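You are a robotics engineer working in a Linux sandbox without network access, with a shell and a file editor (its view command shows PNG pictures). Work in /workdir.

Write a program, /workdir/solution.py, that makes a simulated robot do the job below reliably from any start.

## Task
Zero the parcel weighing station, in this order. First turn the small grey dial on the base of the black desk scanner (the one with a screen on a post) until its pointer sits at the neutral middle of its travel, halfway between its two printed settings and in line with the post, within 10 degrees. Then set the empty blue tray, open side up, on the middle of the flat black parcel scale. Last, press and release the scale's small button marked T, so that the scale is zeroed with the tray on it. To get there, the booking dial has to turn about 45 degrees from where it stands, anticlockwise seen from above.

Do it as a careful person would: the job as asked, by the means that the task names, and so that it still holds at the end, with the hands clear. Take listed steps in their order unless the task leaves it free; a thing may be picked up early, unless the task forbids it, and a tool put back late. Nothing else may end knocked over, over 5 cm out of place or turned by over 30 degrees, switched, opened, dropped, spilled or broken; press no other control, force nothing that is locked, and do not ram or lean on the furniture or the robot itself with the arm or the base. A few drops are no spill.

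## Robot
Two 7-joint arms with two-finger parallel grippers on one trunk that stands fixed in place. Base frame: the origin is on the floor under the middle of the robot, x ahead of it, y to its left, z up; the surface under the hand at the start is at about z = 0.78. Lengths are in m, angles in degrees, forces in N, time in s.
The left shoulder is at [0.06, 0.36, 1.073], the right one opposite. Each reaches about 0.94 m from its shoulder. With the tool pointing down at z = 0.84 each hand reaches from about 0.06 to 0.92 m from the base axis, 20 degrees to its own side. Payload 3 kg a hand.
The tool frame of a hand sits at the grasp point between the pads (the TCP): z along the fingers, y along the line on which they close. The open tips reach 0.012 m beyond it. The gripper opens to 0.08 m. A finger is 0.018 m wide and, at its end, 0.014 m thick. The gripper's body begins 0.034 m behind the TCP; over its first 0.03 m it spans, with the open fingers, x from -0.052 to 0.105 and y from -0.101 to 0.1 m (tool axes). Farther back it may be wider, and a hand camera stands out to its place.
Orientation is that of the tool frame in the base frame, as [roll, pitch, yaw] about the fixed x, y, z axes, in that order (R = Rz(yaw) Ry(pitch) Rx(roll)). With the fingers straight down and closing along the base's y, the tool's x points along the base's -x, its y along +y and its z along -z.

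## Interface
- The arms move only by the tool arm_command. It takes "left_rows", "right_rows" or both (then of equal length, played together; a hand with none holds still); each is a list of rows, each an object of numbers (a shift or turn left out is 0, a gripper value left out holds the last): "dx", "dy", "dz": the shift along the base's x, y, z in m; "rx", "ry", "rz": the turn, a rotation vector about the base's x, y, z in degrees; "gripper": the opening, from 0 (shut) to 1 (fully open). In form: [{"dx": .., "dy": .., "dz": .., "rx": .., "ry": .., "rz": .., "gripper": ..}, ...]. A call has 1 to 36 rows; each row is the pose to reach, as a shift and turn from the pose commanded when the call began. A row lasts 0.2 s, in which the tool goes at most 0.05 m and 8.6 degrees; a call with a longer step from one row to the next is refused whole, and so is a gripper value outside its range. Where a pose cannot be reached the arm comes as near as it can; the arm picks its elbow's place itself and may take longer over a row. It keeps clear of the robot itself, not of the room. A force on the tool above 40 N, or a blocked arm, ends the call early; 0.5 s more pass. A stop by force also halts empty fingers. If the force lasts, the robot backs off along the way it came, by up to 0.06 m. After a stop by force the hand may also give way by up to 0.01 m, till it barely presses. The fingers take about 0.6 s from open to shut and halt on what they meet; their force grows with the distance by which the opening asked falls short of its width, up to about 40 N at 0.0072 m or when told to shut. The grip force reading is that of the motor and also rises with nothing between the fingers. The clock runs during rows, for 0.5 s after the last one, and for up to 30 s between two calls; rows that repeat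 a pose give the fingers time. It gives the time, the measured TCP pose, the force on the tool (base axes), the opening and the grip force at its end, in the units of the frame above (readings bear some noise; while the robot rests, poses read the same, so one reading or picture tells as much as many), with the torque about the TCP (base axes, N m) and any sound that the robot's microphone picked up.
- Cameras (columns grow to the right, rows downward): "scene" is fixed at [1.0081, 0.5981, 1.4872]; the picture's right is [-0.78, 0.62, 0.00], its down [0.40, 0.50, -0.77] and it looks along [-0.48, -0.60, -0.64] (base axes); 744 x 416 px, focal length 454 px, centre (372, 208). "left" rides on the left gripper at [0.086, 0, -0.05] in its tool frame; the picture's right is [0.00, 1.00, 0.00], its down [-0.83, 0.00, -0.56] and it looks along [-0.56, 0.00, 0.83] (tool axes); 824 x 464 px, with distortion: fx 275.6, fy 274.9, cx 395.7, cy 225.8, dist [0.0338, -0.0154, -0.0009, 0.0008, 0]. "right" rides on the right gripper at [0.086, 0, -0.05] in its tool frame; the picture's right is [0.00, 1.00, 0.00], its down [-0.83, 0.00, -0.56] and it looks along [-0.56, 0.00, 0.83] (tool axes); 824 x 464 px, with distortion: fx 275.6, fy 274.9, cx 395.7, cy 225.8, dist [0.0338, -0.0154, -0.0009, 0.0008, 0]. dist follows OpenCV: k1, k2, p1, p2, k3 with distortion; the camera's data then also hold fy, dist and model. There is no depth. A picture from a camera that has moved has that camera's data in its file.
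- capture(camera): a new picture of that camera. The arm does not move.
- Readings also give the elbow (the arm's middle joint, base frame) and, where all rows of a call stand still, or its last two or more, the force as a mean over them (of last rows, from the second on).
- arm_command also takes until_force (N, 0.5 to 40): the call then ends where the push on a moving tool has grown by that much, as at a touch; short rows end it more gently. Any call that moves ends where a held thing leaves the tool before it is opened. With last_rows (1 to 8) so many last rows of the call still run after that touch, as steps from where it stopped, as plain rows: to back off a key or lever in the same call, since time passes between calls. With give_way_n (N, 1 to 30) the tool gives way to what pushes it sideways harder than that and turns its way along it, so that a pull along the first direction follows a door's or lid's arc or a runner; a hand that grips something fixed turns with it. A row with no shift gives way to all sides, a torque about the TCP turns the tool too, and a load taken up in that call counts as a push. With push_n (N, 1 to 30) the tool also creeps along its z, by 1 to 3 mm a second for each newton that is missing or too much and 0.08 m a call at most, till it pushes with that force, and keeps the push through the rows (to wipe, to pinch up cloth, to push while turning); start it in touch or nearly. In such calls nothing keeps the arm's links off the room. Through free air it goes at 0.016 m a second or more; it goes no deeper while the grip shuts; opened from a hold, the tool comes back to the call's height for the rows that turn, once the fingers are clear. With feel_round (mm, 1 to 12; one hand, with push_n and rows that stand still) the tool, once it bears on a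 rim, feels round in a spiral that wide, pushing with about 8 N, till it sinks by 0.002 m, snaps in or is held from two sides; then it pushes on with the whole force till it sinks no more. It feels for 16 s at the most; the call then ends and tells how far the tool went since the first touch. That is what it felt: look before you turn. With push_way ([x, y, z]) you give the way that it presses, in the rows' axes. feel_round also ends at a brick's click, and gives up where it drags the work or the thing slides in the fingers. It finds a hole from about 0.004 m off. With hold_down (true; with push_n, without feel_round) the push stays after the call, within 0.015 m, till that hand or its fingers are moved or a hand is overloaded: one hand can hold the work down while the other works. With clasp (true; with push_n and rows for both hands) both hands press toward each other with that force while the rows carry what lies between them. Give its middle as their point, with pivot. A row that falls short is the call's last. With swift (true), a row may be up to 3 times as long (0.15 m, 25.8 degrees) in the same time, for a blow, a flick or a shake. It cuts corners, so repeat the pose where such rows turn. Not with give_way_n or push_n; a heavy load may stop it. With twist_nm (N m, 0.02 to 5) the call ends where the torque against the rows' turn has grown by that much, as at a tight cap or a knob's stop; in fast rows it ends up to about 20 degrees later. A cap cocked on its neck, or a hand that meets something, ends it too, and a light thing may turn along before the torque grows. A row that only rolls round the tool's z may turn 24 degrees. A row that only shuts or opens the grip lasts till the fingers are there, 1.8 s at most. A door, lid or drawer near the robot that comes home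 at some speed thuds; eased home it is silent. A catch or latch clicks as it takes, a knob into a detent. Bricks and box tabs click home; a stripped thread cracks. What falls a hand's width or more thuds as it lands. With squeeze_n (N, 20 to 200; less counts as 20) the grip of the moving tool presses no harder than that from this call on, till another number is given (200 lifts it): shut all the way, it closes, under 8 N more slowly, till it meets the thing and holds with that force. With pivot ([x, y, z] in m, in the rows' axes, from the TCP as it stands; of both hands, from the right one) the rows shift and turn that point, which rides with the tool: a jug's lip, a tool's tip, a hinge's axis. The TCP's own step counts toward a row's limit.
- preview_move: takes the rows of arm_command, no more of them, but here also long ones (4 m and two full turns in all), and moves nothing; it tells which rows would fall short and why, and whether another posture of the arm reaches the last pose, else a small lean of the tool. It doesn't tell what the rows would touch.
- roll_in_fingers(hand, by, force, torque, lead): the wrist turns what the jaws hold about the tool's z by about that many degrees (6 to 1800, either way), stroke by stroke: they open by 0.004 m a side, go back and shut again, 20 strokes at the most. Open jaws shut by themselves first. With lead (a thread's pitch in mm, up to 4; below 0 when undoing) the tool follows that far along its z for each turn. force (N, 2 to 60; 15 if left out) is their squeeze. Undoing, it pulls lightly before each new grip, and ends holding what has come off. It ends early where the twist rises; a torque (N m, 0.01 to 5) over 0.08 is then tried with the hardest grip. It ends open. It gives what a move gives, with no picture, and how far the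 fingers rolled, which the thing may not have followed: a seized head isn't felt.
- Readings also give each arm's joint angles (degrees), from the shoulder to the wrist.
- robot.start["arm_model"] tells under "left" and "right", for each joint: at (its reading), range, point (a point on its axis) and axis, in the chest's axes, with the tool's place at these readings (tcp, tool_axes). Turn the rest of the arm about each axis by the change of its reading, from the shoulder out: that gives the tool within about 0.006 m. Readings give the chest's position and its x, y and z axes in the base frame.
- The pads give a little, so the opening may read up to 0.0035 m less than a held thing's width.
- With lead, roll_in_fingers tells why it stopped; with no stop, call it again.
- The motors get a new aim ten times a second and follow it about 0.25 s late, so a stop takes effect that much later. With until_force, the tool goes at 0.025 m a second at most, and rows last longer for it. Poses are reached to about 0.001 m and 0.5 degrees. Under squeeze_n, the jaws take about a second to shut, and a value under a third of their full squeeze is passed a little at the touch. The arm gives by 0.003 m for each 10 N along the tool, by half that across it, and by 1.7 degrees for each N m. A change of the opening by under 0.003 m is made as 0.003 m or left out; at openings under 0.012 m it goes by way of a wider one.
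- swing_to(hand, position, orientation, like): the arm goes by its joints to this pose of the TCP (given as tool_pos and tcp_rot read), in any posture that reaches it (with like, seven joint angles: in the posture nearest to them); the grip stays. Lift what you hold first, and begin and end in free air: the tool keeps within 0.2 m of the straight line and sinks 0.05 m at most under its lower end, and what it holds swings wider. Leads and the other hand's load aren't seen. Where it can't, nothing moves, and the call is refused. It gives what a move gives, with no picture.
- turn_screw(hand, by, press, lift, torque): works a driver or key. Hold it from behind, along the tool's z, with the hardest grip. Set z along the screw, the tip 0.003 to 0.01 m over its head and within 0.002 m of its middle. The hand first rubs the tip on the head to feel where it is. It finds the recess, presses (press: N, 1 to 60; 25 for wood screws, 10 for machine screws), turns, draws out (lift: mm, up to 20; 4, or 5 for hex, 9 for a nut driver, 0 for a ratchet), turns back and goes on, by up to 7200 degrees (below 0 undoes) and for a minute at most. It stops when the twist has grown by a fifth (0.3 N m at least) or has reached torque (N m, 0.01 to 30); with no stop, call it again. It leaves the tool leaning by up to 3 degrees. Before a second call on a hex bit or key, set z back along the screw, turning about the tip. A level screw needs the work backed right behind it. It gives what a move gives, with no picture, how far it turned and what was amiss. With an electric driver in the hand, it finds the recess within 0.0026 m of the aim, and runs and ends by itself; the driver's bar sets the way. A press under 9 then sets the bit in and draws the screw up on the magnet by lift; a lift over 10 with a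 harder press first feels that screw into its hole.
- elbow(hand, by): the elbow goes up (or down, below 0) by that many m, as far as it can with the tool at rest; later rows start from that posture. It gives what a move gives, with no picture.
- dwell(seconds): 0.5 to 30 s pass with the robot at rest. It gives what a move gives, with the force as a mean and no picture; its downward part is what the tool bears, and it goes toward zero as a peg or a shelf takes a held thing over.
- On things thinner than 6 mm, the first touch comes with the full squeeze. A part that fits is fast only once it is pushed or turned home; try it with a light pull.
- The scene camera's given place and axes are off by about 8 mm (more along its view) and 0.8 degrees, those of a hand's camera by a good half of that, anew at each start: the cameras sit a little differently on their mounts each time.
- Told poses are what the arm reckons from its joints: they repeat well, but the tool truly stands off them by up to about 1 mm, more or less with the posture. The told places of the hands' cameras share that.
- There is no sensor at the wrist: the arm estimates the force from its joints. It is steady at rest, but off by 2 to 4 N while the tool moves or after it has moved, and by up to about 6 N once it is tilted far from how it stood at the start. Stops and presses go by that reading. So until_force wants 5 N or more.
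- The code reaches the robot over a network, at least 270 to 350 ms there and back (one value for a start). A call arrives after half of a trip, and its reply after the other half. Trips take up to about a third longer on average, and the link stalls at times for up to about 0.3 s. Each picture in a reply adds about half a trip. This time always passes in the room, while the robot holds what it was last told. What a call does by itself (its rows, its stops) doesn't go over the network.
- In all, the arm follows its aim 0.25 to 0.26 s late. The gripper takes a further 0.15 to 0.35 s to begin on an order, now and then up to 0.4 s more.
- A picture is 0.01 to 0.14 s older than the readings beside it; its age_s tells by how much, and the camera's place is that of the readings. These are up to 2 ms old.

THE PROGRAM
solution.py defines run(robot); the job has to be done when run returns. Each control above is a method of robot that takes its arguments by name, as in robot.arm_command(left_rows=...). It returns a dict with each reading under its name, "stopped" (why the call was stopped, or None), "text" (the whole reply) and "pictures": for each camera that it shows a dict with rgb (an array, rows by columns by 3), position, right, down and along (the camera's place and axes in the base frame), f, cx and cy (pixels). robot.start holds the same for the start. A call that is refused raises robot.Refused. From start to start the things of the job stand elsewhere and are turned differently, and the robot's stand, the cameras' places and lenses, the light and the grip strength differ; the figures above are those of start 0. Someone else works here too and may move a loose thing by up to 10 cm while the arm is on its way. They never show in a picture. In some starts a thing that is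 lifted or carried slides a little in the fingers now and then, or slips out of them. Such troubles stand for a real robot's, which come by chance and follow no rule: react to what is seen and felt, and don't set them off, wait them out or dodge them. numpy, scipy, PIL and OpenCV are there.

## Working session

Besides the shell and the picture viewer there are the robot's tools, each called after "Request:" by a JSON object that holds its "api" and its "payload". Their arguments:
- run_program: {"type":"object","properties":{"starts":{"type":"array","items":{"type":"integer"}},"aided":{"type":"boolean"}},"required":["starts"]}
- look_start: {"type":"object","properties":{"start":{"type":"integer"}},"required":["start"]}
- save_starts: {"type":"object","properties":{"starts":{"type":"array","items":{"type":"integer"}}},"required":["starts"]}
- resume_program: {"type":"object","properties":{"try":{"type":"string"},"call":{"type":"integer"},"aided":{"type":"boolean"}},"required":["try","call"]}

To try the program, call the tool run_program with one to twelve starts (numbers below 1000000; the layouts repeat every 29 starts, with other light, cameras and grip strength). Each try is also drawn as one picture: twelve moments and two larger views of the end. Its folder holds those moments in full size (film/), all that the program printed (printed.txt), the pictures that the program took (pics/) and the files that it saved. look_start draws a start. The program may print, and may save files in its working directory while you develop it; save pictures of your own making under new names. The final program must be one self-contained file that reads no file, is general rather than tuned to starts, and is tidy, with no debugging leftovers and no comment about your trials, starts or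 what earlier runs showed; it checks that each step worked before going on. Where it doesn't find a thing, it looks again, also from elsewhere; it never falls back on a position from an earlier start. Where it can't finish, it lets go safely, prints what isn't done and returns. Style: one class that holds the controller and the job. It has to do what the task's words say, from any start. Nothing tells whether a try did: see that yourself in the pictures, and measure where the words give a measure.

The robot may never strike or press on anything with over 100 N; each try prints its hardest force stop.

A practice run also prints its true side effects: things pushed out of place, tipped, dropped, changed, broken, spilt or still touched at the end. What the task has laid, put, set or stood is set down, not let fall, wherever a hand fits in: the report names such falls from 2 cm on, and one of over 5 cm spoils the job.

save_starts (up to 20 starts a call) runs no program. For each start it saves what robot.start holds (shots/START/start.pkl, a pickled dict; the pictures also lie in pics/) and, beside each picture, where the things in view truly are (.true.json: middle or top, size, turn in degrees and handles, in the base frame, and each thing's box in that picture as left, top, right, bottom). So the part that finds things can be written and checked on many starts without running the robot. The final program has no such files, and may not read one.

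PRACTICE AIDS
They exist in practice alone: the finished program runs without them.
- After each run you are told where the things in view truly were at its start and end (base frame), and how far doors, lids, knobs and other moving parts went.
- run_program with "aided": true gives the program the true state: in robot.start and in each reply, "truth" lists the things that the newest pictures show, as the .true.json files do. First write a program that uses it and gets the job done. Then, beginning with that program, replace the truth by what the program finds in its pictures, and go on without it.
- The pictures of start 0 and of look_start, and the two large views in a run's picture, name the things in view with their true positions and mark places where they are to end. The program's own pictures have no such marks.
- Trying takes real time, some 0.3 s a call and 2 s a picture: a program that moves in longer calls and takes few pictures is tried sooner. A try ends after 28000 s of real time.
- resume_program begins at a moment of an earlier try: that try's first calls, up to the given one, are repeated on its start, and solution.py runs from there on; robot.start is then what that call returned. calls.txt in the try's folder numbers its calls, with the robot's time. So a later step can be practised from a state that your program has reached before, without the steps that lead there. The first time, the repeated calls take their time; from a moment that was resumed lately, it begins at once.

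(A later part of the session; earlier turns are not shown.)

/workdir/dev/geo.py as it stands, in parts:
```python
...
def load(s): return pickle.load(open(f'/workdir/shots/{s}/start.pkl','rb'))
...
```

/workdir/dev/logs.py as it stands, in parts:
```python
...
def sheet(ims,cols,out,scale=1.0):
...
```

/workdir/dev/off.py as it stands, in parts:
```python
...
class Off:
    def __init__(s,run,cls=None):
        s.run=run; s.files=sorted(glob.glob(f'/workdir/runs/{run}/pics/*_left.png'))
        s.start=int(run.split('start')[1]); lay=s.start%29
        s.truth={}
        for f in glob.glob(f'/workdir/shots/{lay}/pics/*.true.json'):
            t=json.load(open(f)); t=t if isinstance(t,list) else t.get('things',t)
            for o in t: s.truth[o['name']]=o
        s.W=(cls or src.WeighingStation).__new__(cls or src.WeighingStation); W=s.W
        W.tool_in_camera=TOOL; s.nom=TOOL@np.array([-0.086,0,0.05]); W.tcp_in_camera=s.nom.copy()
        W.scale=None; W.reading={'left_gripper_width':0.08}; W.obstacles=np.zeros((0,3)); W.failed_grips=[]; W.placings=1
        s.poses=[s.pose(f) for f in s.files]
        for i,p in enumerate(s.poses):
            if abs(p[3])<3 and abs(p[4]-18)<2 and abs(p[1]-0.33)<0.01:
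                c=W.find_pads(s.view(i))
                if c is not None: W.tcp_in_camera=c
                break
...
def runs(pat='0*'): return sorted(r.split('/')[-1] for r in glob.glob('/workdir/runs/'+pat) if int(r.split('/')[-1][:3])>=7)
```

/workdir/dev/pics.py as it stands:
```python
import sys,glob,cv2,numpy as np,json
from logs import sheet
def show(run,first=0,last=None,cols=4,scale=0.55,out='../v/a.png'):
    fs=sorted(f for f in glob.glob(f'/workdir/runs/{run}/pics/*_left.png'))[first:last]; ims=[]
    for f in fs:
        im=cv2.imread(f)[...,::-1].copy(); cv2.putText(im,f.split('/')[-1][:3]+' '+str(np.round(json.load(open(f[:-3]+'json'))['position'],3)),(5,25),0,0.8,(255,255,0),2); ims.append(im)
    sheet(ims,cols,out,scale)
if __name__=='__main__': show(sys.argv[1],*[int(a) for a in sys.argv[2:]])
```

Request:
{"api": "run_program", "payload": {"starts": [3,6,13,11,9,8,2], "aided": true}}

```text
start 3: the program ran to its end; ended at 161 s after 83 calls; force stops 0; side effects: none; picture: runs/012_start3/film.png
truly, at the start (base frame, m): booking dial middle [0.915, 0.23, 0.819], turned to 45.0 degrees (shut -45.0, open 45.0); weighing tray middle [0.316, -0.133, 0.795], turned 164.0 degrees; parcel scale pan top [0.688, 0.23, 0.808], turned -90.0 degrees; parcel scale tare button middle [0.555, 0.149, 0.809], slid to -0.0 (shut 0.0, open 0.002); delivery card middle [0.53, -0.01, 0.78], turned -90.0 degrees; rubber stamp middle [0.67, 0.02, 0.819], turned -90.0 degrees; ink pad middle [0.644, -0.11, 0.787], turned -90.0 degrees; stained parcel middle [0.34, 0.05, 0.832], turned -90.0 degrees; mailing bag middle [0.565, 0.491, 0.793], turned -164.0 degrees; ink pad lid middle [0.716, -0.11, 0.784], turned to 178.0 degrees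 (shut 0.0, open 178.0); print key middle [0.848, -0.05, 0.858], slid to -0.0 (shut 0.0, open 0.003); printer power switch middle [0.847, 0.03, 0.859], turned to -12.0 degrees (shut -12.0, open 12.0); parcel scale middle [0.67, 0.23, 0.794], turned -90.0 degrees; printer lid latch middle [0.883, -0.055, 0.864], slid to -0.0 (shut 0.0, open 0.006)
truly, at the end (base frame, m): booking dial middle [0.915, 0.23, 0.819], turned to 2.0 degrees (shut -45.0, open 45.0); weighing tray middle [0.688, 0.231, 0.823], turned 90.0 degrees; parcel scale pan top [0.688, 0.23, 0.808], turned -90.0 degrees; parcel scale tare button middle [0.555, 0.149, 0.809], slid to -0.0 (shut 0.0, open 0.002); parcel scale middle [0.67, 0.23, 0.794], turned -90.0 degrees; rubber stamp middle [0.67, 0.02, 0.819], turned -90.0 degrees; delivery card middle [0.53, -0.01, 0.78], turned -90.0 degrees; stained parcel middle [0.34, 0.05, 0.832], turned -90.0 degrees; mailing bag middle [0.565, 0.491, 0.793], turned -164.0 degrees; printer power switch middle [0.847, 0.03, 0.859], turned to -12.0 degrees (shut -12.0, open 12.0); desk scanner middle [0.839, 0.23, 1.032], turned -90.0 degrees; ink pad middle [0.644, -0.11, 0.787], turned -90.0 degrees; clear key middle [0.925, 0.135, 0.813], slid to -0.0 (shut 0.0, open 0.003); ink pad lid middle [0.716, -0.11, 0.784], turned to 178.0 degrees (shut 0.0, open 178.0); label printer middle [0.896, -0.01, 0.82], turned -90.0 degrees; mailing bag middle [0.829, 0.483, 0.796], turned -104.0 degrees
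truly, parts that move: booking dial turns from -45 (shut) to 45 (open) degrees: 45 at the start, 2 to 45 on the way, 2 at the end; parcel scale tare button slides from 0 (shut) to 2 (open) mm: -0 at the start, -0 to 1.5 on the way, -0 at the end; ink pad lid turns from 0 (shut) to 178 (open) degrees: 178 at the start, 178 to 178 on the way, 178 at the end; print key slides from 0 (shut) to 3 (open) mm: -0 at the start, -0 to -0 on the way, -0 at the end; printer power switch turns from -12 (shut) to 12 (open) degrees: -12 at the start, -12 to -12 on the way, -12 at the end; printer lid latch slides from 0 (shut) to 6 (open) mm: -0 at the start, -0 to -0 on the way, -0 at the end; clear key slides from 0 (shut) to 3 (open) mm: -0 at the start, -0 to -0 on the way, -0 at the end; scanner power switch turns from -12 (shut) to 12 (open) degrees: -12 at the start, -12 to -12 on the way, -12 at the end
The dial's pointer is -2.2 degrees from its middle.
Tray at [ 0.317 -0.135] 164, grip 164 -1 -0.09 obst 3620
The tray has moved.
Tray at [ 0.357 -0.185] 162, grip 162 -1 -0.10 obst 3620
DROP 2 1.0 [  0.331  -0.267   0.93  162.      0.   ]
The tray has slipped in the fingers.
Tray at [ 0.346 -0.229] 164, grip 164 -1 -0.09 obst 3620
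The tray is 1 mm from the middle of the scale, and the display reads 0 g.

start 6: the program ran to its end; ended at 165 s after 84 calls; force stops 0; side effects: none; picture: runs/012_start6/film.png
truly, at the start (base frame, m): booking dial middle [0.915, 0.18, 0.819], turned to 45.0 degrees (shut -45.0, open 45.0); weighing tray middle [0.321, -0.264, 0.795], turned 4.0 degrees; parcel scale pan top [0.688, 0.18, 0.808], turned -90.0 degrees; parcel scale tare button middle [0.555, 0.099, 0.809], slid to -0.0 (shut 0.0, open 0.002); mailing bag middle [0.565, 0.441, 0.793], turned -164.0 degrees; parcel scale middle [0.67, 0.18, 0.794], turned -90.0 degrees; ink pad middle [0.643, -0.16, 0.787], turned -90.0 degrees; delivery card middle [0.53, -0.06, 0.78], turned -90.0 degrees; rubber stamp middle [0.67, -0.03, 0.819], turned -90.0 degrees; ink pad lid middle [0.716, -0.16, 0.784], turned to 178.0 degrees (shut 0.0, open 178.0); mailing bag middle [0.829, 0.432, 0.796], turned -104.0 degrees; desk scanner middle [0.839, 0.18, 1.032], turned -90.0 degrees; print key middle [0.848, -0.1, 0.858], slid to -0.0 (shut 0.0, open 0.003); stained parcel middle [0.34, 0.0, 0.832], turned -90.0 degrees; mailing bag middle [0.597, 0.675, 0.795], turned -70.0 degrees; scanner trigger middle [0.909, -0.25, 0.885], slid to -0.0 (shut 0.0, open 0.004)
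truly, at the end (base frame, m): booking dial middle [0.915, 0.18, 0.819], turned to 0.5 degrees (shut -45.0, open 45.0); weighing tray middle [0.688, 0.182, 0.823], turned -90.0 degrees; parcel scale pan top [0.688, 0.18, 0.808], turned -90.0 degrees; parcel scale tare button middle [0.555, 0.099, 0.809], slid to -0.0 (shut 0.0, open 0.002); parcel scale middle [0.67, 0.18, 0.794], turned -90.0 degrees; rubber stamp middle [0.67, -0.03, 0.819], turned -90.0 degrees; delivery card middle [0.53, -0.06, 0.78], turned -90.0 degrees; stained parcel middle [0.34, 0.0, 0.832], turned -90.0 degrees; mailing bag middle [0.565, 0.441, 0.793], turned -164.0 degrees; printer power switch middle [0.847, -0.02, 0.859], turned to -12.0 degrees (shut -12.0, open 12.0); desk scanner middle [0.839, 0.18, 1.032], turned -90.0 degrees; ink pad middle [0.643, -0.16, 0.787], turned -90.0 degrees; clear key middle [0.925, 0.085, 0.813], slid to -0.0 (shut 0.0, open 0.003); print key middle [0.848, -0.1, 0.858], slid to -0.0 (shut 0.0, open 0.003); ink pad lid middle [0.716, -0.16, 0.784], turned to 178.0 degrees (shut 0.0, open 178.0); scanner power switch middle [0.925, 0.275, 0.814], turned to -12.0 degrees (shut -12.0, open 12.0)
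truly, parts that move: booking dial turns from -45 (shut) to 45 (open) degrees: 45 at the start, 0.5 to 45 on the way, 0.5 at the end; parcel scale tare button slides from 0 (shut) to 2 (open) mm: -0 at the start, -0 to 1.6 on the way, -0 at the end; ink pad lid turns from 0 (shut) to 178 (open) degrees: 178 at the start, 178 to 178 on the way, 178 at the end; print key slides from 0 (shut) to 3 (open) mm: -0 at the start, -0 to -0 on the way, -0 at the end; scanner trigger slides from 0 (shut) to 4 (open) mm: -0 at the start, -0 to -0 on the way, -0 at the end; printer power switch turns from -12 (shut) to 12 (open) degrees: -12 at the start, -12 to -12 on the way, -12 at the end; scanner power switch turns from -12 (shut) to 12 (open) degrees: -12 at the start, -12 to -12 on the way, -12 at the end; clear key slides from 0 (shut) to 3 (open) mm: -0 at the start, -0 to -0 on the way, -0 at the end
The dial's pointer is -0.6 degrees from its middle.
Tray at [ 0.323 -0.265] 4, grip 184 -1 -0.04 obst 3819
The tray has moved.
Tray at [ 0.375 -0.237] 5, grip 185 -1 -0.04 obst 3819
DROP 3 0.6 [ 4.180e-01 -2.420e-01  9.310e-01  1.283e+02  1.000e-01]
The tray has slipped in the fingers.
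Tray at [ 0.426 -0.243] 136, grip 136 -1 -0.17 obst 3819
The tray is 1 mm from the middle of the scale, and the display reads 0 g.

start 13: the program ran to its end; ended at 185 s after 99 calls; force stops 0; side effects: none; picture: runs/012_start13/film.png
truly, at the start (base frame, m): booking dial middle [0.965, 0.18, 0.819], turned to 45.0 degrees (shut -45.0, open 45.0); weighing tray middle [0.357, -0.234, 0.795], turned 69.0 degrees; parcel scale pan top [0.738, 0.18, 0.808], turned -90.0 degrees; parcel scale tare button middle [0.605, 0.099, 0.809], slid to -0.0 (shut 0.0, open 0.002); parcel scale middle [0.72, 0.18, 0.794], turned -90.0 degrees; mailing bag middle [0.615, 0.441, 0.793], turned -164.0 degrees; ink pad middle [0.693, -0.16, 0.787], turned -90.0 degrees; desk scanner middle [0.889, 0.18, 1.032], turned -90.0 degrees; ink pad lid middle [0.766, -0.16, 0.784], turned to 178.0 degrees (shut 0.0, open 178.0); scanner trigger middle [0.959, -0.25, 0.885], slid to -0.0 (shut 0.0, open 0.004); print key middle [0.898, -0.1, 0.858], slid to -0.0 (shut 0.0, open 0.003); rubber stamp middle [0.72, -0.03, 0.819], turned -90.0 degrees; mailing bag middle [0.879, 0.432, 0.796], turned -104.0 degrees; delivery card middle [0.58, -0.06, 0.78], turned -90.0 degrees; hand scanner middle [0.961, -0.25, 0.866], turned -90.0 degrees; printer lid latch middle [0.933, -0.105, 0.864], slid to -0.0 (shut 0.0, open 0.006)
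truly, at the end (base frame, m): booking dial middle [0.965, 0.18, 0.819], turned to -2.3 degrees (shut -45.0, open 45.0); weighing tray middle [0.738, 0.181, 0.823], turned 91.0 degrees; parcel scale pan top [0.738, 0.18, 0.808], turned -90.0 degrees; parcel scale tare button middle [0.605, 0.099, 0.809], slid to -0.0 (shut 0.0, open 0.002); parcel scale middle [0.72, 0.18, 0.794], turned -90.0 degrees; rubber stamp middle [0.72, -0.03, 0.819], turned -90.0 degrees; delivery card middle [0.577, -0.059, 0.78], turned -89.0 degrees; stained parcel middle [0.384, 0.002, 0.832], turned -92.0 degrees; mailing bag middle [0.615, 0.441, 0.793], turned -164.0 degrees; printer power switch middle [0.897, -0.02, 0.859], turned to -12.0 degrees (shut -12.0, open 12.0); desk scanner middle [0.889, 0.18, 1.032], turned -90.0 degrees; ink pad middle [0.693, -0.159, 0.787], turned -90.0 degrees; clear key middle [0.975, 0.085, 0.813], slid to -0.0 (shut 0.0, open 0.003); print key middle [0.898, -0.1, 0.858], slid to -0.0 (shut 0.0, open 0.003); scanner power switch middle [0.975, 0.275, 0.814], turned to -12.0 degrees (shut -12.0, open 12.0); ink pad lid middle [0.766, -0.159, 0.784], turned to 178.0 degrees (shut 0.0, open 178.0)
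truly, parts that move: booking dial turns from -45 (shut) to 45 (open) degrees: 45 at the start, -2.4 to 45 on the way, -2.3 at the end; parcel scale tare button slides from 0 (shut) to 2 (open) mm: -0 at the start, -0 to 1.6 on the way, -0 at the end; ink pad lid turns from 0 (shut) to 178 (open) degrees: 178 at the start, 178 to 178 on the way, 178 at the end; scanner trigger slides from 0 (shut) to 4 (open) mm: -0 at the start, -0 to -0 on the way, -0 at the end; print key slides from 0 (shut) to 3 (open) mm: -0 at the start, -0 to -0 on the way, -0 at the end; printer lid latch slides from 0 (shut) to 6 (open) mm: -0 at the start, -0 to -0 on the way, -0 at the end; printer power switch turns from -12 (shut) to 12 (open) degrees: -12 at the start, -12 to -12 on the way, -12 at the end; scanner power switch turns from -12 (shut) to 12 (open) degrees: -12 at the start, -12 to -12 on the way, -12 at the end
The dial's pointer is 1.7 degrees from its middle.
Tray at [ 0.358 -0.234] 70, grip 70 -1 0.01 obst 3678
DROP 4 0.3 [ 4.94e-01 -8.90e-02  9.30e-01  9.07e+01 -1.00e-01]
The tray has slipped in the fingers.
Tray at [ 0.551 -0.087] 82, grip 82 1 0.32 obst 3678
The pads have missed the tray's wall.
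Tray at [ 0.548 -0.087] 82, grip 82 1 2.32 obst 3678
The pads have missed the tray's wall.
Tray at [ 0.544 -0.087] 82, grip 82 -1 3.02 obst 3678
The tray is 2 mm from the middle of the scale, and the display reads 0 g.

start 11: the program ran to its end; ended at 232 s after 123 calls; force stops 0; side effects: stamp was pushed out of place; weigh tray was dropped, not set down; weigh tray doesn't lie flat; picture: runs/012_start11/film.png
truly, at the start (base frame, m): booking dial middle [0.915, 0.23, 0.819], turned to 45.0 degrees (shut -45.0, open 45.0); weighing tray middle [0.38, -0.182, 0.795], turned 92.0 degrees; parcel scale pan top [0.688, 0.23, 0.808], turned -90.0 degrees; parcel scale tare button middle [0.555, 0.149, 0.809], slid to -0.0 (shut 0.0, open 0.002); delivery card middle [0.53, -0.01, 0.78], turned -90.0 degrees; ink pad middle [0.644, -0.11, 0.787], turned -90.0 degrees; rubber stamp middle [0.67, 0.02, 0.819], turned -90.0 degrees; stained parcel middle [0.34, 0.05, 0.832], turned -90.0 degrees; ink pad lid middle [0.716, -0.11, 0.784], turned to 178.0 degrees (shut 0.0, open 178.0); parcel scale middle [0.67, 0.23, 0.794], turned -90.0 degrees; print key middle [0.848, -0.05, 0.858], slid to -0.0 (shut 0.0, open 0.003); mailing bag middle [0.565, 0.491, 0.793], turned -164.0 degrees; printer power switch middle [0.847, 0.03, 0.859], turned to -12.0 degrees (shut -12.0, open 12.0)
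truly, at the end (base frame, m): booking dial middle [0.915, 0.23, 0.819], turned to 0.4 degrees (shut -45.0, open 45.0); weighing tray middle [0.534, 0.075, 0.817], turned 91.0 degrees; parcel scale pan top [0.688, 0.23, 0.808], turned -90.0 degrees; parcel scale middle [0.67, 0.23, 0.794], turned -90.0 degrees; mailing bag middle [0.565, 0.491, 0.793], turned -164.0 degrees; stained parcel middle [0.34, 0.05, 0.832], turned -90.0 degrees; delivery card middle [0.526, -0.012, 0.78], turned -90.0 degrees; rubber stamp middle [0.732, 0.022, 0.819], turned -158.0 degrees; desk scanner middle [0.839, 0.23, 1.032], turned -90.0 degrees; mailing bag middle [0.829, 0.483, 0.796], turned -104.0 degrees
truly, parts that move: booking dial turns from -45 (shut) to 45 (open) degrees: 45 at the start, 0.4 to 45 on the way, 0.4 at the end; parcel scale tare button slides from 0 (shut) to 2 (open) mm: -0 at the start, -0 to -0 on the way, -0 at the end; ink pad lid turns from 0 (shut) to 178 (open) degrees: 178 at the start, 178 to 178 on the way, 178 at the end; print key slides from 0 (shut) to 3 (open) mm: -0 at the start, -0 to -0 on the way, -0 at the end; printer power switch turns from -12 (shut) to 12 (open) degrees: -12 at the start, -12 to -12 on the way, -12 at the end; clear key slides from 0 (shut) to 3 (open) mm: -0 at the start, -0 to -0 on the way, -0 at the end; scanner power switch turns from -12 (shut) to 12 (open) degrees: -12 at the start, -12 to -12 on the way, -12 at the end; printer lid latch slides from 0 (shut) to 6 (open) mm: -0 at the start, -0 to -0 on the way, -0 at the end
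The dial's pointer is -0.8 degrees from its middle.
Tray at [ 0.377 -0.183] 92, grip 92 -1 -0.29 obst 3596
The tray has moved.
Tray at [ 0.286 -0.156] 90, grip 90 1 0.30 obst 3596
DROP 4 0.7 [ 0.614  0.096  0.929 90.599 -0.2  ]
The tray has slipped in the fingers.
Tray at [0.553 0.089] 88, grip 88 1 1.28 obst 3596
The tray has moved.
Tray at [0.553 0.089] 88, grip 88 1 1.28 obst 3596
The pads have missed the tray's wall.
Tray at [0.546 0.087] 90, grip 90 -1 3.00 obst 3596
The pads have missed the tray's wall.
Tray at [0.546 0.086] 90, grip 90 1 3.28 obst 3596
The pads have missed the tray's wall.
Tray at [0.538 0.082] 91, grip 91 -1 5.00 obst 3596
The pads have missed the tray's wall.
Tray at [0.537 0.082] 91, grip 91 1 5.34 obst 3596
The pads have missed the tray's wall.
Not done: the tray on the scale, the scale zeroed (the tray could not be brought to the scale).

start 9: the program ran to its end; ended at 229 s after 124 calls; force stops 0; side effects: none; picture: runs/012_start9/film.png
truly, at the start (base frame, m): booking dial middle [0.915, 0.18, 0.819], turned to 45.0 degrees (shut -45.0, open 45.0); weighing tray middle [0.329, -0.169, 0.795], turned 7.0 degrees; parcel scale pan top [0.688, 0.18, 0.808], turned -90.0 degrees; parcel scale tare button middle [0.555, 0.099, 0.809], slid to -0.0 (shut 0.0, open 0.002); ink pad middle [0.643, -0.16, 0.787], turned -90.0 degrees; rubber stamp middle [0.67, -0.03, 0.819], turned -90.0 degrees; ink pad lid middle [0.716, -0.16, 0.784], turned to 178.0 degrees (shut 0.0, open 178.0); print key middle [0.848, -0.1, 0.858], slid to -0.0 (shut 0.0, open 0.003); printer lid latch middle [0.883, -0.105, 0.864], slid to -0.0 (shut 0.0, open 0.006); delivery card middle [0.53, -0.06, 0.78], turned -90.0 degrees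; printer power switch middle [0.847, -0.02, 0.859], turned to -12.0 degrees (shut -12.0, open 12.0); scanner trigger middle [0.909, -0.25, 0.885], slid to -0.0 (shut 0.0, open 0.004); hand scanner middle [0.911, -0.25, 0.866], turned -90.0 degrees; label printer middle [0.896, -0.06, 0.82], turned -90.0 degrees; printer lid middle [0.951, -0.06, 0.868], turned to 0.0 degrees (shut 0.0, open 105.0); mailing bag middle [0.565, 0.441, 0.793], turned -164.0 degrees
truly, at the end (base frame, m): booking dial middle [0.915, 0.18, 0.819], turned to -1.3 degrees (shut -45.0, open 45.0); weighing tray middle [0.688, 0.18, 0.823], turned -90.0 degrees; parcel scale pan top [0.688, 0.18, 0.808], turned -90.0 degrees; parcel scale tare button middle [0.555, 0.099, 0.809], slid to -0.0 (shut 0.0, open 0.002); parcel scale middle [0.67, 0.18, 0.794], turned -90.0 degrees; rubber stamp middle [0.67, -0.03, 0.819], turned -90.0 degrees; delivery card middle [0.53, -0.06, 0.78], turned -90.0 degrees; stained parcel middle [0.34, 0.0, 0.832], turned -90.0 degrees; mailing bag middle [0.565, 0.441, 0.793], turned -164.0 degrees; printer power switch middle [0.847, -0.02, 0.859], turned to -12.0 degrees (shut -12.0, open 12.0); desk scanner middle [0.839, 0.18, 1.032], turned -90.0 degrees; ink pad middle [0.643, -0.16, 0.787], turned -90.0 degrees; clear key middle [0.925, 0.085, 0.813], slid to -0.0 (shut 0.0, open 0.003); print key middle [0.848, -0.1, 0.858], slid to -0.0 (shut 0.0, open 0.003); scanner power switch middle [0.925, 0.275, 0.814], turned to -12.0 degrees (shut -12.0, open 12.0); ink pad lid middle [0.716, -0.16, 0.784], turned to 178.0 degrees (shut 0.0, open 178.0)
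truly, parts that move: booking dial turns from -45 (shut) to 45 (open) degrees: 45 at the start, -1.3 to 45 on the way, -1.3 at the end; parcel scale tare button slides from 0 (shut) to 2 (open) mm: -0 at the start, -0 to 1.9 on the way, -0 at the end; ink pad lid turns from 0 (shut) to 178 (open) degrees: 178 at the start, 178 to 178 on the way, 178 at the end; print key slides from 0 (shut) to 3 (open) mm: -0 at the start, -0 to -0 on the way, -0 at the end; printer lid latch slides from 0 (shut) to 6 (open) mm: -0 at the start, -0 to -0 on the way, -0 at the end; printer power switch turns from -12 (shut) to 12 (open) degrees: -12 at the start, -12 to -12 on the way, -12 at the end; scanner trigger slides from 0 (shut) to 4 (open) mm: -0 at the start, -0 to -0 on the way, -0 at the end; printer lid turns from 0 (shut) to 105 (open) degrees: 0 at the start, 0 to 0 on the way, 0 at the end
The dial's pointer is 1.2 degrees from its middle.
Tray at [ 0.328 -0.168] 7, grip 187 -1 -0.03 obst 3542
DROP 4 1.0 [ 0.441  0.131  0.93  90.4   -0.1  ]
The tray has slipped in the fingers.
Tray at [0.504 0.127] 95, grip 95 1 0.31 obst 3542
The tray has moved.
Tray at [0.504 0.119] 93, grip 93 1 0.31 obst 3542
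The tray has moved.
Tray at [0.503 0.13 ] 96, grip 96 1 0.32 obst 3542
The tray has moved.
Tray at [0.504 0.12 ] 94, grip 94 1 0.31 obst 3542
The tray has moved.
Tray at [0.504 0.119] 93, grip 93 1 0.31 obst 3542
Tray at [0.687 0.196] 90, grip 90 -1 -0.30 obst 3542
The tray is 1 mm from the middle of the scale, and the display reads 0 g.

start 8: the program ran to its end; ended at 143 s after 74 calls; force stops 0; side effects: none; picture: runs/012_start8/film.png
truly, at the start (base frame, m): booking dial middle [0.915, 0.23, 0.819], turned to 45.0 degrees (shut -45.0, open 45.0); weighing tray middle [0.313, -0.172, 0.795], turned -162.0 degrees; parcel scale pan top [0.688, 0.23, 0.808], turned -90.0 degrees; parcel scale tare button middle [0.555, 0.149, 0.809], slid to -0.0 (shut 0.0, open 0.002); mailing bag middle [0.565, 0.491, 0.793], turned -164.0 degrees; parcel scale middle [0.67, 0.23, 0.794], turned -90.0 degrees; stained parcel middle [0.34, 0.05, 0.832], turned -90.0 degrees; delivery card middle [0.53, -0.01, 0.78], turned -90.0 degrees; rubber stamp middle [0.67, 0.02, 0.819], turned -90.0 degrees; ink pad middle [0.643, -0.11, 0.787], turned -90.0 degrees
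truly, at the end (base frame, m): booking dial middle [0.915, 0.23, 0.819], turned to 2.0 degrees (shut -45.0, open 45.0); weighing tray middle [0.686, 0.233, 0.823], turned 91.0 degrees; parcel scale pan top [0.688, 0.23, 0.808], turned -90.0 degrees; parcel scale tare button middle [0.555, 0.149, 0.809], slid to -0.0 (shut 0.0, open 0.002); parcel scale middle [0.67, 0.23, 0.794], turned -90.0 degrees; rubber stamp middle [0.67, 0.02, 0.819], turned -90.0 degrees; delivery card middle [0.53, -0.01, 0.78], turned -90.0 degrees; stained parcel middle [0.34, 0.05, 0.832], turned -90.0 degrees; mailing bag middle [0.565, 0.491, 0.793], turned -164.0 degrees; printer power switch middle [0.847, 0.03, 0.859], turned to -12.0 degrees (shut -12.0, open 12.0); desk scanner middle [0.839, 0.23, 1.032], turned -90.0 degrees; ink pad middle [0.643, -0.11, 0.787], turned -90.0 degrees; clear key middle [0.925, 0.135, 0.813], slid to -0.0 (shut 0.0, open 0.003); print key middle [0.848, -0.05, 0.858], slid to -0.0 (shut 0.0, open 0.003); scanner power switch middle [0.925, 0.325, 0.814], turned to -12.0 degrees (shut -12.0, open 12.0); ink pad lid middle [0.716, -0.11, 0.784], turned to 178.0 degrees (shut 0.0, open 178.0)
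truly, parts that move: booking dial turns from -45 (shut) to 45 (open) degrees: 45 at the start, 1.9 to 45 on the way, 2 at the end; parcel scale tare button slides from 0 (shut) to 2 (open) mm: -0 at the start, -0 to 1.6 on the way, -0 at the end; printer power switch turns from -12 (shut) to 12 (open) degrees: -12 at the start, -12 to -12 on the way, -12 at the end; ink pad lid turns from 0 (shut) to 178 (open) degrees: 178 at the start, 178 to 178 on the way, 178 at the end; print key slides from 0 (shut) to 3 (open) mm: -0 at the start, -0 to -0 on the way, -0 at the end; clear key slides from 0 (shut) to 3 (open) mm: -0 at the start, -0 to -0 on the way, -0 at the end; scanner power switch turns from -12 (shut) to 12 (open) degrees: -12 at the start, -12 to -12 on the way, -12 at the end; printer lid latch slides from 0 (shut) to 6 (open) mm: -0 at the start, -0 to -0 on the way, -0 at the end
The dial's pointer is -2.2 degrees from its middle.
Tray at [ 0.312 -0.174] 18, grip 198 -1 -0.00 obst 3451
DROP 5 0.5 [ 0.521  0.206  0.93  90.3    0.   ]
The tray has slipped in the fingers.
Tray at [0.589 0.203] 91, grip 91 -1 -0.01 obst 3451
The tray is 4 mm from the middle of the scale, and the display reads 0 g.

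start 2: the program ran to its end; ended at 144 s after 74 calls; force stops 0; side effects: none; picture: runs/012_start2/film.png
truly, at the start (base frame, m): booking dial middle [0.965, 0.23, 0.819], turned to 45.0 degrees (shut -45.0, open 45.0); weighing tray middle [0.365, -0.17, 0.795], turned -175.0 degrees; parcel scale pan top [0.738, 0.23, 0.808], turned -90.0 degrees; parcel scale tare button middle [0.605, 0.149, 0.809], slid to -0.0 (shut 0.0, open 0.002); ink pad middle [0.693, -0.11, 0.787], turned -90.0 degrees; rubber stamp middle [0.72, 0.02, 0.819], turned -90.0 degrees; ink pad lid middle [0.766, -0.11, 0.784], turned to 178.0 degrees (shut 0.0, open 178.0); delivery card middle [0.58, -0.01, 0.78], turned -90.0 degrees; print key middle [0.898, -0.05, 0.858], slid to -0.0 (shut 0.0, open 0.003); printer power switch middle [0.897, 0.03, 0.859], turned to -12.0 degrees (shut -12.0, open 12.0); stained parcel middle [0.39, 0.05, 0.832], turned -90.0 degrees; printer lid latch middle [0.933, -0.055, 0.864], slid to -0.0 (shut 0.0, open 0.006); scanner trigger middle [0.959, -0.2, 0.885], slid to -0.0 (shut 0.0, open 0.004); hand scanner middle [0.961, -0.2, 0.866], turned -90.0 degrees; mailing bag middle [0.615, 0.491, 0.793], turned -164.0 degrees; label printer middle [0.946, -0.01, 0.82], turned -90.0 degrees
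truly, at the end (base frame, m): booking dial middle [0.965, 0.23, 0.819], turned to 1.3 degrees (shut -45.0, open 45.0); weighing tray middle [0.737, 0.23, 0.823], turned 90.0 degrees; parcel scale pan top [0.738, 0.23, 0.808], turned -90.0 degrees; parcel scale tare button middle [0.605, 0.149, 0.809], slid to -0.0 (shut 0.0, open 0.002); parcel scale middle [0.72, 0.23, 0.794], turned -90.0 degrees; rubber stamp middle [0.72, 0.02, 0.819], turned -90.0 degrees; delivery card middle [0.58, -0.01, 0.78], turned -90.0 degrees; stained parcel middle [0.39, 0.05, 0.832], turned -90.0 degrees; mailing bag middle [0.615, 0.491, 0.793], turned -164.0 degrees; printer power switch middle [0.897, 0.03, 0.859], turned to -12.0 degrees (shut -12.0, open 12.0); desk scanner middle [0.889, 0.23, 1.032], turned -90.0 degrees; ink pad middle [0.693, -0.11, 0.787], turned -90.0 degrees; clear key middle [0.975, 0.135, 0.813], slid to -0.0 (shut 0.0, open 0.003); print key middle [0.898, -0.05, 0.858], slid to -0.0 (shut 0.0, open 0.003); ink pad lid middle [0.766, -0.11, 0.784], turned to 178.0 degrees (shut 0.0, open 178.0); label printer middle [0.946, -0.01, 0.82], turned -90.0 degrees
truly, parts that move: booking dial turns from -45 (shut) to 45 (open) degrees: 45 at the start, 1.3 to 45 on the way, 1.3 at the end; parcel scale tare button slides from 0 (shut) to 2 (open) mm: -0 at the start, -0 to 1.5 on the way, -0 at the end; ink pad lid turns from 0 (shut) to 178 (open) degrees: 178 at the start, 178 to 178 on the way, 178 at the end; print key slides from 0 (shut) to 3 (open) mm: -0 at the start, -0 to -0 on the way, -0 at the end; printer power switch turns from -12 (shut) to 12 (open) degrees: -12 at the start, -12 to -12 on the way, -12 at the end; printer lid latch slides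 from 0 (shut) to 6 (open) mm: -0 at the start, -0 to -0 on the way, -0 at the end; scanner trigger slides from 0 (shut) to 4 (open) mm: -0 at the start, -0 to -0 on the way, -0 at the end; scanner power switch turns from -12 (shut) to 12 (open) degrees: -12 at the start, -12 to -12 on the way, -12 at the end
The dial's pointer is -0.3 degrees from its middle.
Tray at [ 0.363 -0.172] 6, grip 186 -1 -0.03 obst 3723
DROP 5 0.9 [ 0.637  0.226  0.931 90.3   -0.2  ]
The tray has slipped in the fingers.
Tray at [0.706 0.224] 89, grip 89 -1 -0.30 obst 3723
The tray is 2 mm from the middle of the scale, and the display reads 0 g.
```

```bash
cd /workdir/dev; f(){ tail -n +$2 ../runs/$1/trace.txt | head -$3 | sed -e 's/ q \[[^]]*\]//; s/the force on the tool changed.*\[(\[/ [([/; s/ T \[[^]]*\]//; s/None \[\] //' | grep -v capture | awk -F'[][, ]+' '$5<0.9' | cut -c1-200; }; f 012_start11 55 70; echo; f 012_start13 46 35; python pics.py 012_start11 15 23
```

```text
62 115.2 [0.6384, 0.0866, 0.8445] [179.8, -0.1, 88.2] F [-1.6, 1.0, 1.2] w 0.048 [([0.556, 0.086, 0.819], 88.0, 12, [0.778, 0.861])]
70 130.0 [0.6387, 0.0867, 0.8444] [179.7, 0.3, 88.5] F [-1.2, 0.3, -0.3] w 0.048 [([0.556, 0.086, 0.819], 88.0, 12, [0.778, 0.861])]
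71 132.3 [0.6395, 0.0873, 0.821] [-179.5, 0.1, 88.6] F [0.4, 1.5, -0.1] w 0.048 stopped in row 8 (left hand):  [([0.557, 0.085, 0.819], 88.0, 12, [0.778, 0.86])]
72 133.4 [0.6395, 0.0875, 0.8266] [179.5, 0.1, 88.6] F [-0.6, 1.5, -0.7] w 0.048 [([0.557, 0.085, 0.819], 88.0, 12, [0.778, 0.86])]
73 135.4 [0.639, 0.0872, 0.8264] [-179.6, -0.1, 88.7] F [-1.2, 0.9, 0.5] w 0.0101 [([0.55, 0.084, 0.819], 89.0, 12, [0.779, 0.859])]
74 137.5 [0.6389, 0.0869, 0.8266] [179.7, 0.0, 88.7] F [-1.2, 1.6, 0.9] w 0.0482 [([0.55, 0.084, 0.819], 89.0, 12, [0.778, 0.859])]
81 151.6 [0.4604, 0.0868, 0.8506] [-179.7, -0.3, 89.4] F [-1.5, 0.9, 1.4] w 0.048 stopped in row 9 (left hand):  [([0.55, 0.084, 0.819], 89.0, 12, [0.778, 0.859])]
82 152.7 [0.4605, 0.0868, 0.8564] [179.6, -0.2, 89.4] F [-2.0, 0.4, -0.6] w 0.048 [([0.55, 0.084, 0.819], 89.0, 12, [0.778, 0.859])]
83 154.8 [0.4606, 0.0868, 0.8561] [-179.7, -0.3, 89.5] F [-2.1, 0.6, -0.2] w 0.0 [([0.55, 0.084, 0.819], 89.0, 12, [0.778, 0.859])]
84 156.8 [0.4604, 0.0867, 0.8565] [179.9, -0.5, 89.5] F [-1.9, -0.2, 0.8] w 0.0475 [([0.55, 0.084, 0.819], 89.0, 12, [0.778, 0.859])]
91 170.6 [0.6319, 0.0862, 0.8445] [-180.0, -0.2, 89.7] F [-1.4, 1.8, 2.3] w 0.0475 [([0.55, 0.084, 0.819], 89.0, 12, [0.778, 0.859])]
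92 173.0 [0.6325, 0.0852, 0.8209] [-179.9, -0.2, 89.7] F [-1.9, -0.2, 1.9] w 0.0475 stopped in row 8 (left hand):  [([0.55, 0.082, 0.819], 89.0, 12, [0.778, 0.859])]
93 174.1 [0.6318, 0.0861, 0.8263] [-180.0, -0.2, 89.7] F [-1.8, 0.5, -0.6] w 0.0475 [([0.55, 0.082, 0.819], 89.0, 12, [0.778, 0.859])]
94 176.9 [0.6319, 0.0857, 0.8268] [-179.9, 0.1, 89.9] F [-2.5, -0.2, 1.2] w 0.0103 [([0.543, 0.08, 0.818], 90.0, 11, [0.779, 0.858])]
95 179.1 [0.6319, 0.0858, 0.8266] [-179.9, 0.1, 89.9] F [-2.0, 0.4, -0.6] w 0.0482 [([0.543, 0.08, 0.818], 90.0, 11, [0.779, 0.858])]
102 192.4 [0.4518, 0.0807, 0.8739] [-179.6, 0.0, 90.9] F [-0.7, 0.1, 0.6] w 0.048 stopped in row 7 (left hand):  [([0.543, 0.08, 0.818], 90.0, 11, [0.779, 0.858])]
103 193.5 [0.4518, 0.0807, 0.8803] [179.9, -0.2, 91.5] F [-0.3, 0.7, -0.7] w 0.048 [([0.543, 0.08, 0.818], 90.0, 11, [0.779, 0.858])]
104 195.6 [0.4519, 0.0807, 0.8803] [179.9, -0.2, 91.4] F [-0.3, 0.6, -0.6] w 0.0 [([0.543, 0.08, 0.818], 90.0, 11, [0.779, 0.858])]
105 197.7 [0.4519, 0.0807, 0.8803] [179.9, -0.2, 91.4] F [-0.3, 0.7, -0.6] w 0.0477 [([0.543, 0.08, 0.818], 90.0, 11, [0.779, 0.858])]
112 211.5 [0.623, 0.085, 0.845] [179.8, 0.1, 90.9] F [-0.4, 0.7, 1.4] w 0.0477 [([0.543, 0.08, 0.818], 90.0, 11, [0.779, 0.858])]
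113 214.1 [0.6244, 0.0829, 0.8203] [-179.9, -0.2, 91.3] F [-0.1, 0.7, 1.8] w 0.0477 stopped in row 8 (left hand):  [([0.544, 0.079, 0.818], 90.0, 11, [0.779, 0.857])]
114 215.1 [0.6233, 0.0837, 0.8256] [-180.0, -0.2, 91.3] F [0.0, 1.3, -1.1] w 0.0477 [([0.544, 0.079, 0.818], 90.0, 11, [0.779, 0.857])]
115 217.8 [0.6233, 0.0835, 0.8261] [-179.9, -0.1, 91.4] F [-0.2, 0.7, -1.1] w 0.0101 [([0.534, 0.075, 0.817], 91.0, 11, [0.779, 0.856])]
116 219.9 [0.6233, 0.0835, 0.8261] [-179.9, -0.1, 91.4] F [0.1, 1.3, -1.4] w 0.0482 [([0.534, 0.075, 0.817], 91.0, 11, [0.779, 0.856])]

54 98.7 [0.6361, -0.0977, 0.8452] [179.6, 0.1, 82.5] F [0.2, 1.4, -0.8] w 0.048 [([0.55, -0.088, 0.795], 82.0, 0, [0.78, 0.81])]
56 102.3 [0.6368, -0.0992, 0.8054] [179.9, -0.2, 82.0] F [1.1, 0.9, 2.4] w 0.048 stopped in row 10 (left hand):  [([0.55, -0.088, 0.795], 82.0, 0, [0.78, 0.81])]
57 103.4 [0.6358, -0.098, 0.8105] [179.9, -0.2, 82.0] F [0.4, 1.1, -1.3] w 0.048 [([0.55, -0.088, 0.795], 82.0, 0, [0.78, 0.81])]
58 105.4 [0.6357, -0.0982, 0.8108] [-179.7, 0.1, 82.0] F [0.0, 1.6, -0.5] w 0.0099 [([0.547, -0.088, 0.795], 82.0, 0, [0.78, 0.811])]
59 107.4 [0.6357, -0.0985, 0.8111] [180.0, -0.2, 82.0] F [0.1, 1.3, -1.0] w 0.0479 [([0.547, -0.088, 0.795], 82.0, 0, [0.78, 0.81])]
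66 121.3 [0.6336, -0.0997, 0.8454] [179.7, 0.0, 82.4] F [1.2, 0.7, 0.6] w 0.0479 [([0.547, -0.088, 0.795], 82.0, 0, [0.78, 0.81])]
67 124.5 [0.6331, -0.099, 0.8055] [179.9, 0.2, 82.3] F [-0.7, 0.6, 0.8] w 0.0479 stopped in row 10 (left hand):  [([0.547, -0.088, 0.795], 82.0, 0, [0.78, 0.81])]
68 125.5 [0.6328, -0.0983, 0.811] [179.9, 0.2, 82.3] F [1.0, 1.2, -0.7] w 0.0479 [([0.547, -0.088, 0.795], 82.0, 0, [0.78, 0.81])]
69 127.6 [0.6326, -0.0988, 0.8111] [-179.5, 0.3, 82.3] F [0.6, 1.5, -0.2] w 0.0099 [([0.544, -0.088, 0.795], 82.0, 0, [0.78, 0.811])]
70 129.6 [0.6325, -0.0987, 0.8113] [179.7, 0.2, 82.3] F [1.2, 1.2, -1.3] w 0.0479 [([0.543, -0.088, 0.795], 82.0, 0, [0.78, 0.81])]
77 143.3 [0.4581, -0.0763, 0.8447] [-179.9, 0.1, 82.6] F [0.3, 0.8, 0.3] w 0.0479 [([0.543, -0.088, 0.795], 82.0, 0, [0.78, 0.81])]
78 145.9 [0.4586, -0.076, 0.8] [-179.9, 0.1, 82.6] F [0.5, 1.0, -0.4] w 0.0479 [([0.543, -0.088, 0.795], 82.0, 0, [0.78, 0.81])]
79 148.0 [0.4585, -0.076, 0.8001] [180.0, 0.1, 82.6] F [0.3, 1.1, -0.4] w 0.0022 [([0.544, -0.088, 0.795], 83.0, 0, [0.78, 0.81])]
80 149.6 [0.4583, -0.0757, 0.8248] [179.8, 0.1, 82.6] F [1.5, 0.8, -3.5] w 0.0022 [([0.543, -0.087, 0.82], 83.0, 0, [0.805, 0.835])]
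```

View /workdir/v/a.png

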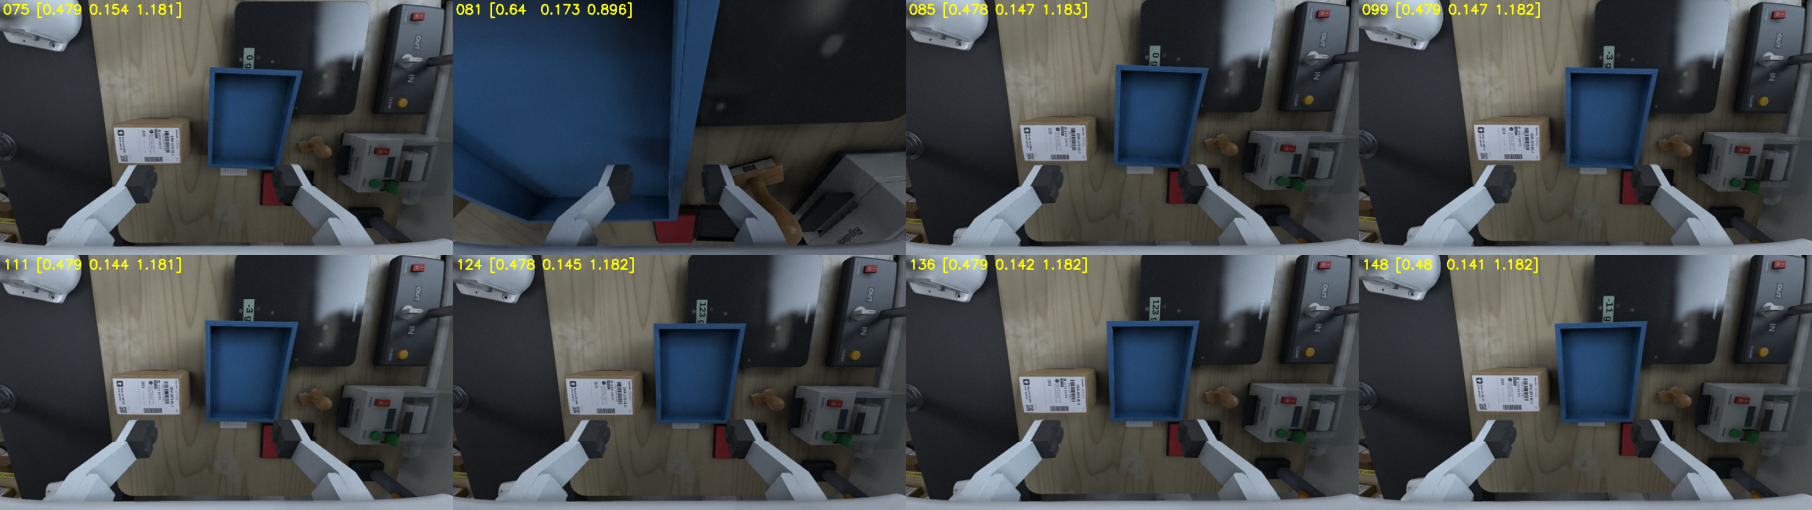

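```bash
cd /workdir/dev; cat > t8.py <<'E'
from off import *
from logs import sheet
ims=[]
for r in runs('01[12]*'):
    try: O=np.load(f'/workdir/runs/{r}/obst.npy')
    except Exception: continue
    im=np.zeros((300,360,3),np.uint8)
    P=lambda x,y:(int((x-0.04)/0.002),int((0.3-y)/0.002))
    for x,y,z in O:
        c=cv2.applyColorMap(np.uint8([[np.clip((z-0.82)/0.11,0,1)*255]]),cv2.COLORMAP_JET)[0,0][::-1]
        u,v=P(x,y); im[min(v,299),min(u,359)]=c
    lay=int(r.split('start')[1])%29
    T={}
    for f in glob.glob(f'/workdir/shots/{lay}/pics/*.true.json'):
        t=json.load(open(f)); t=t if isinstance(t,list) else t.get('things',t)
        for o in t: T[o['name']]=o
    t=T['weighing tray']; box=cv2.boxPoints((P(*t['centre'][:2]),(125,95),-t['yaw'])); cv2.polylines(im,[box.astype(int)],True,(90,90,255))
    cv2.putText(im,r,(3,12),0,0.45,(255,255,0)); cv2.rectangle(im,(0,0),(359,299),(80,80,80)); ims.append(im)
sheet(ims,5,'../v/a.png',1.0)
E
python t8.py
```

```text
(no output)
```

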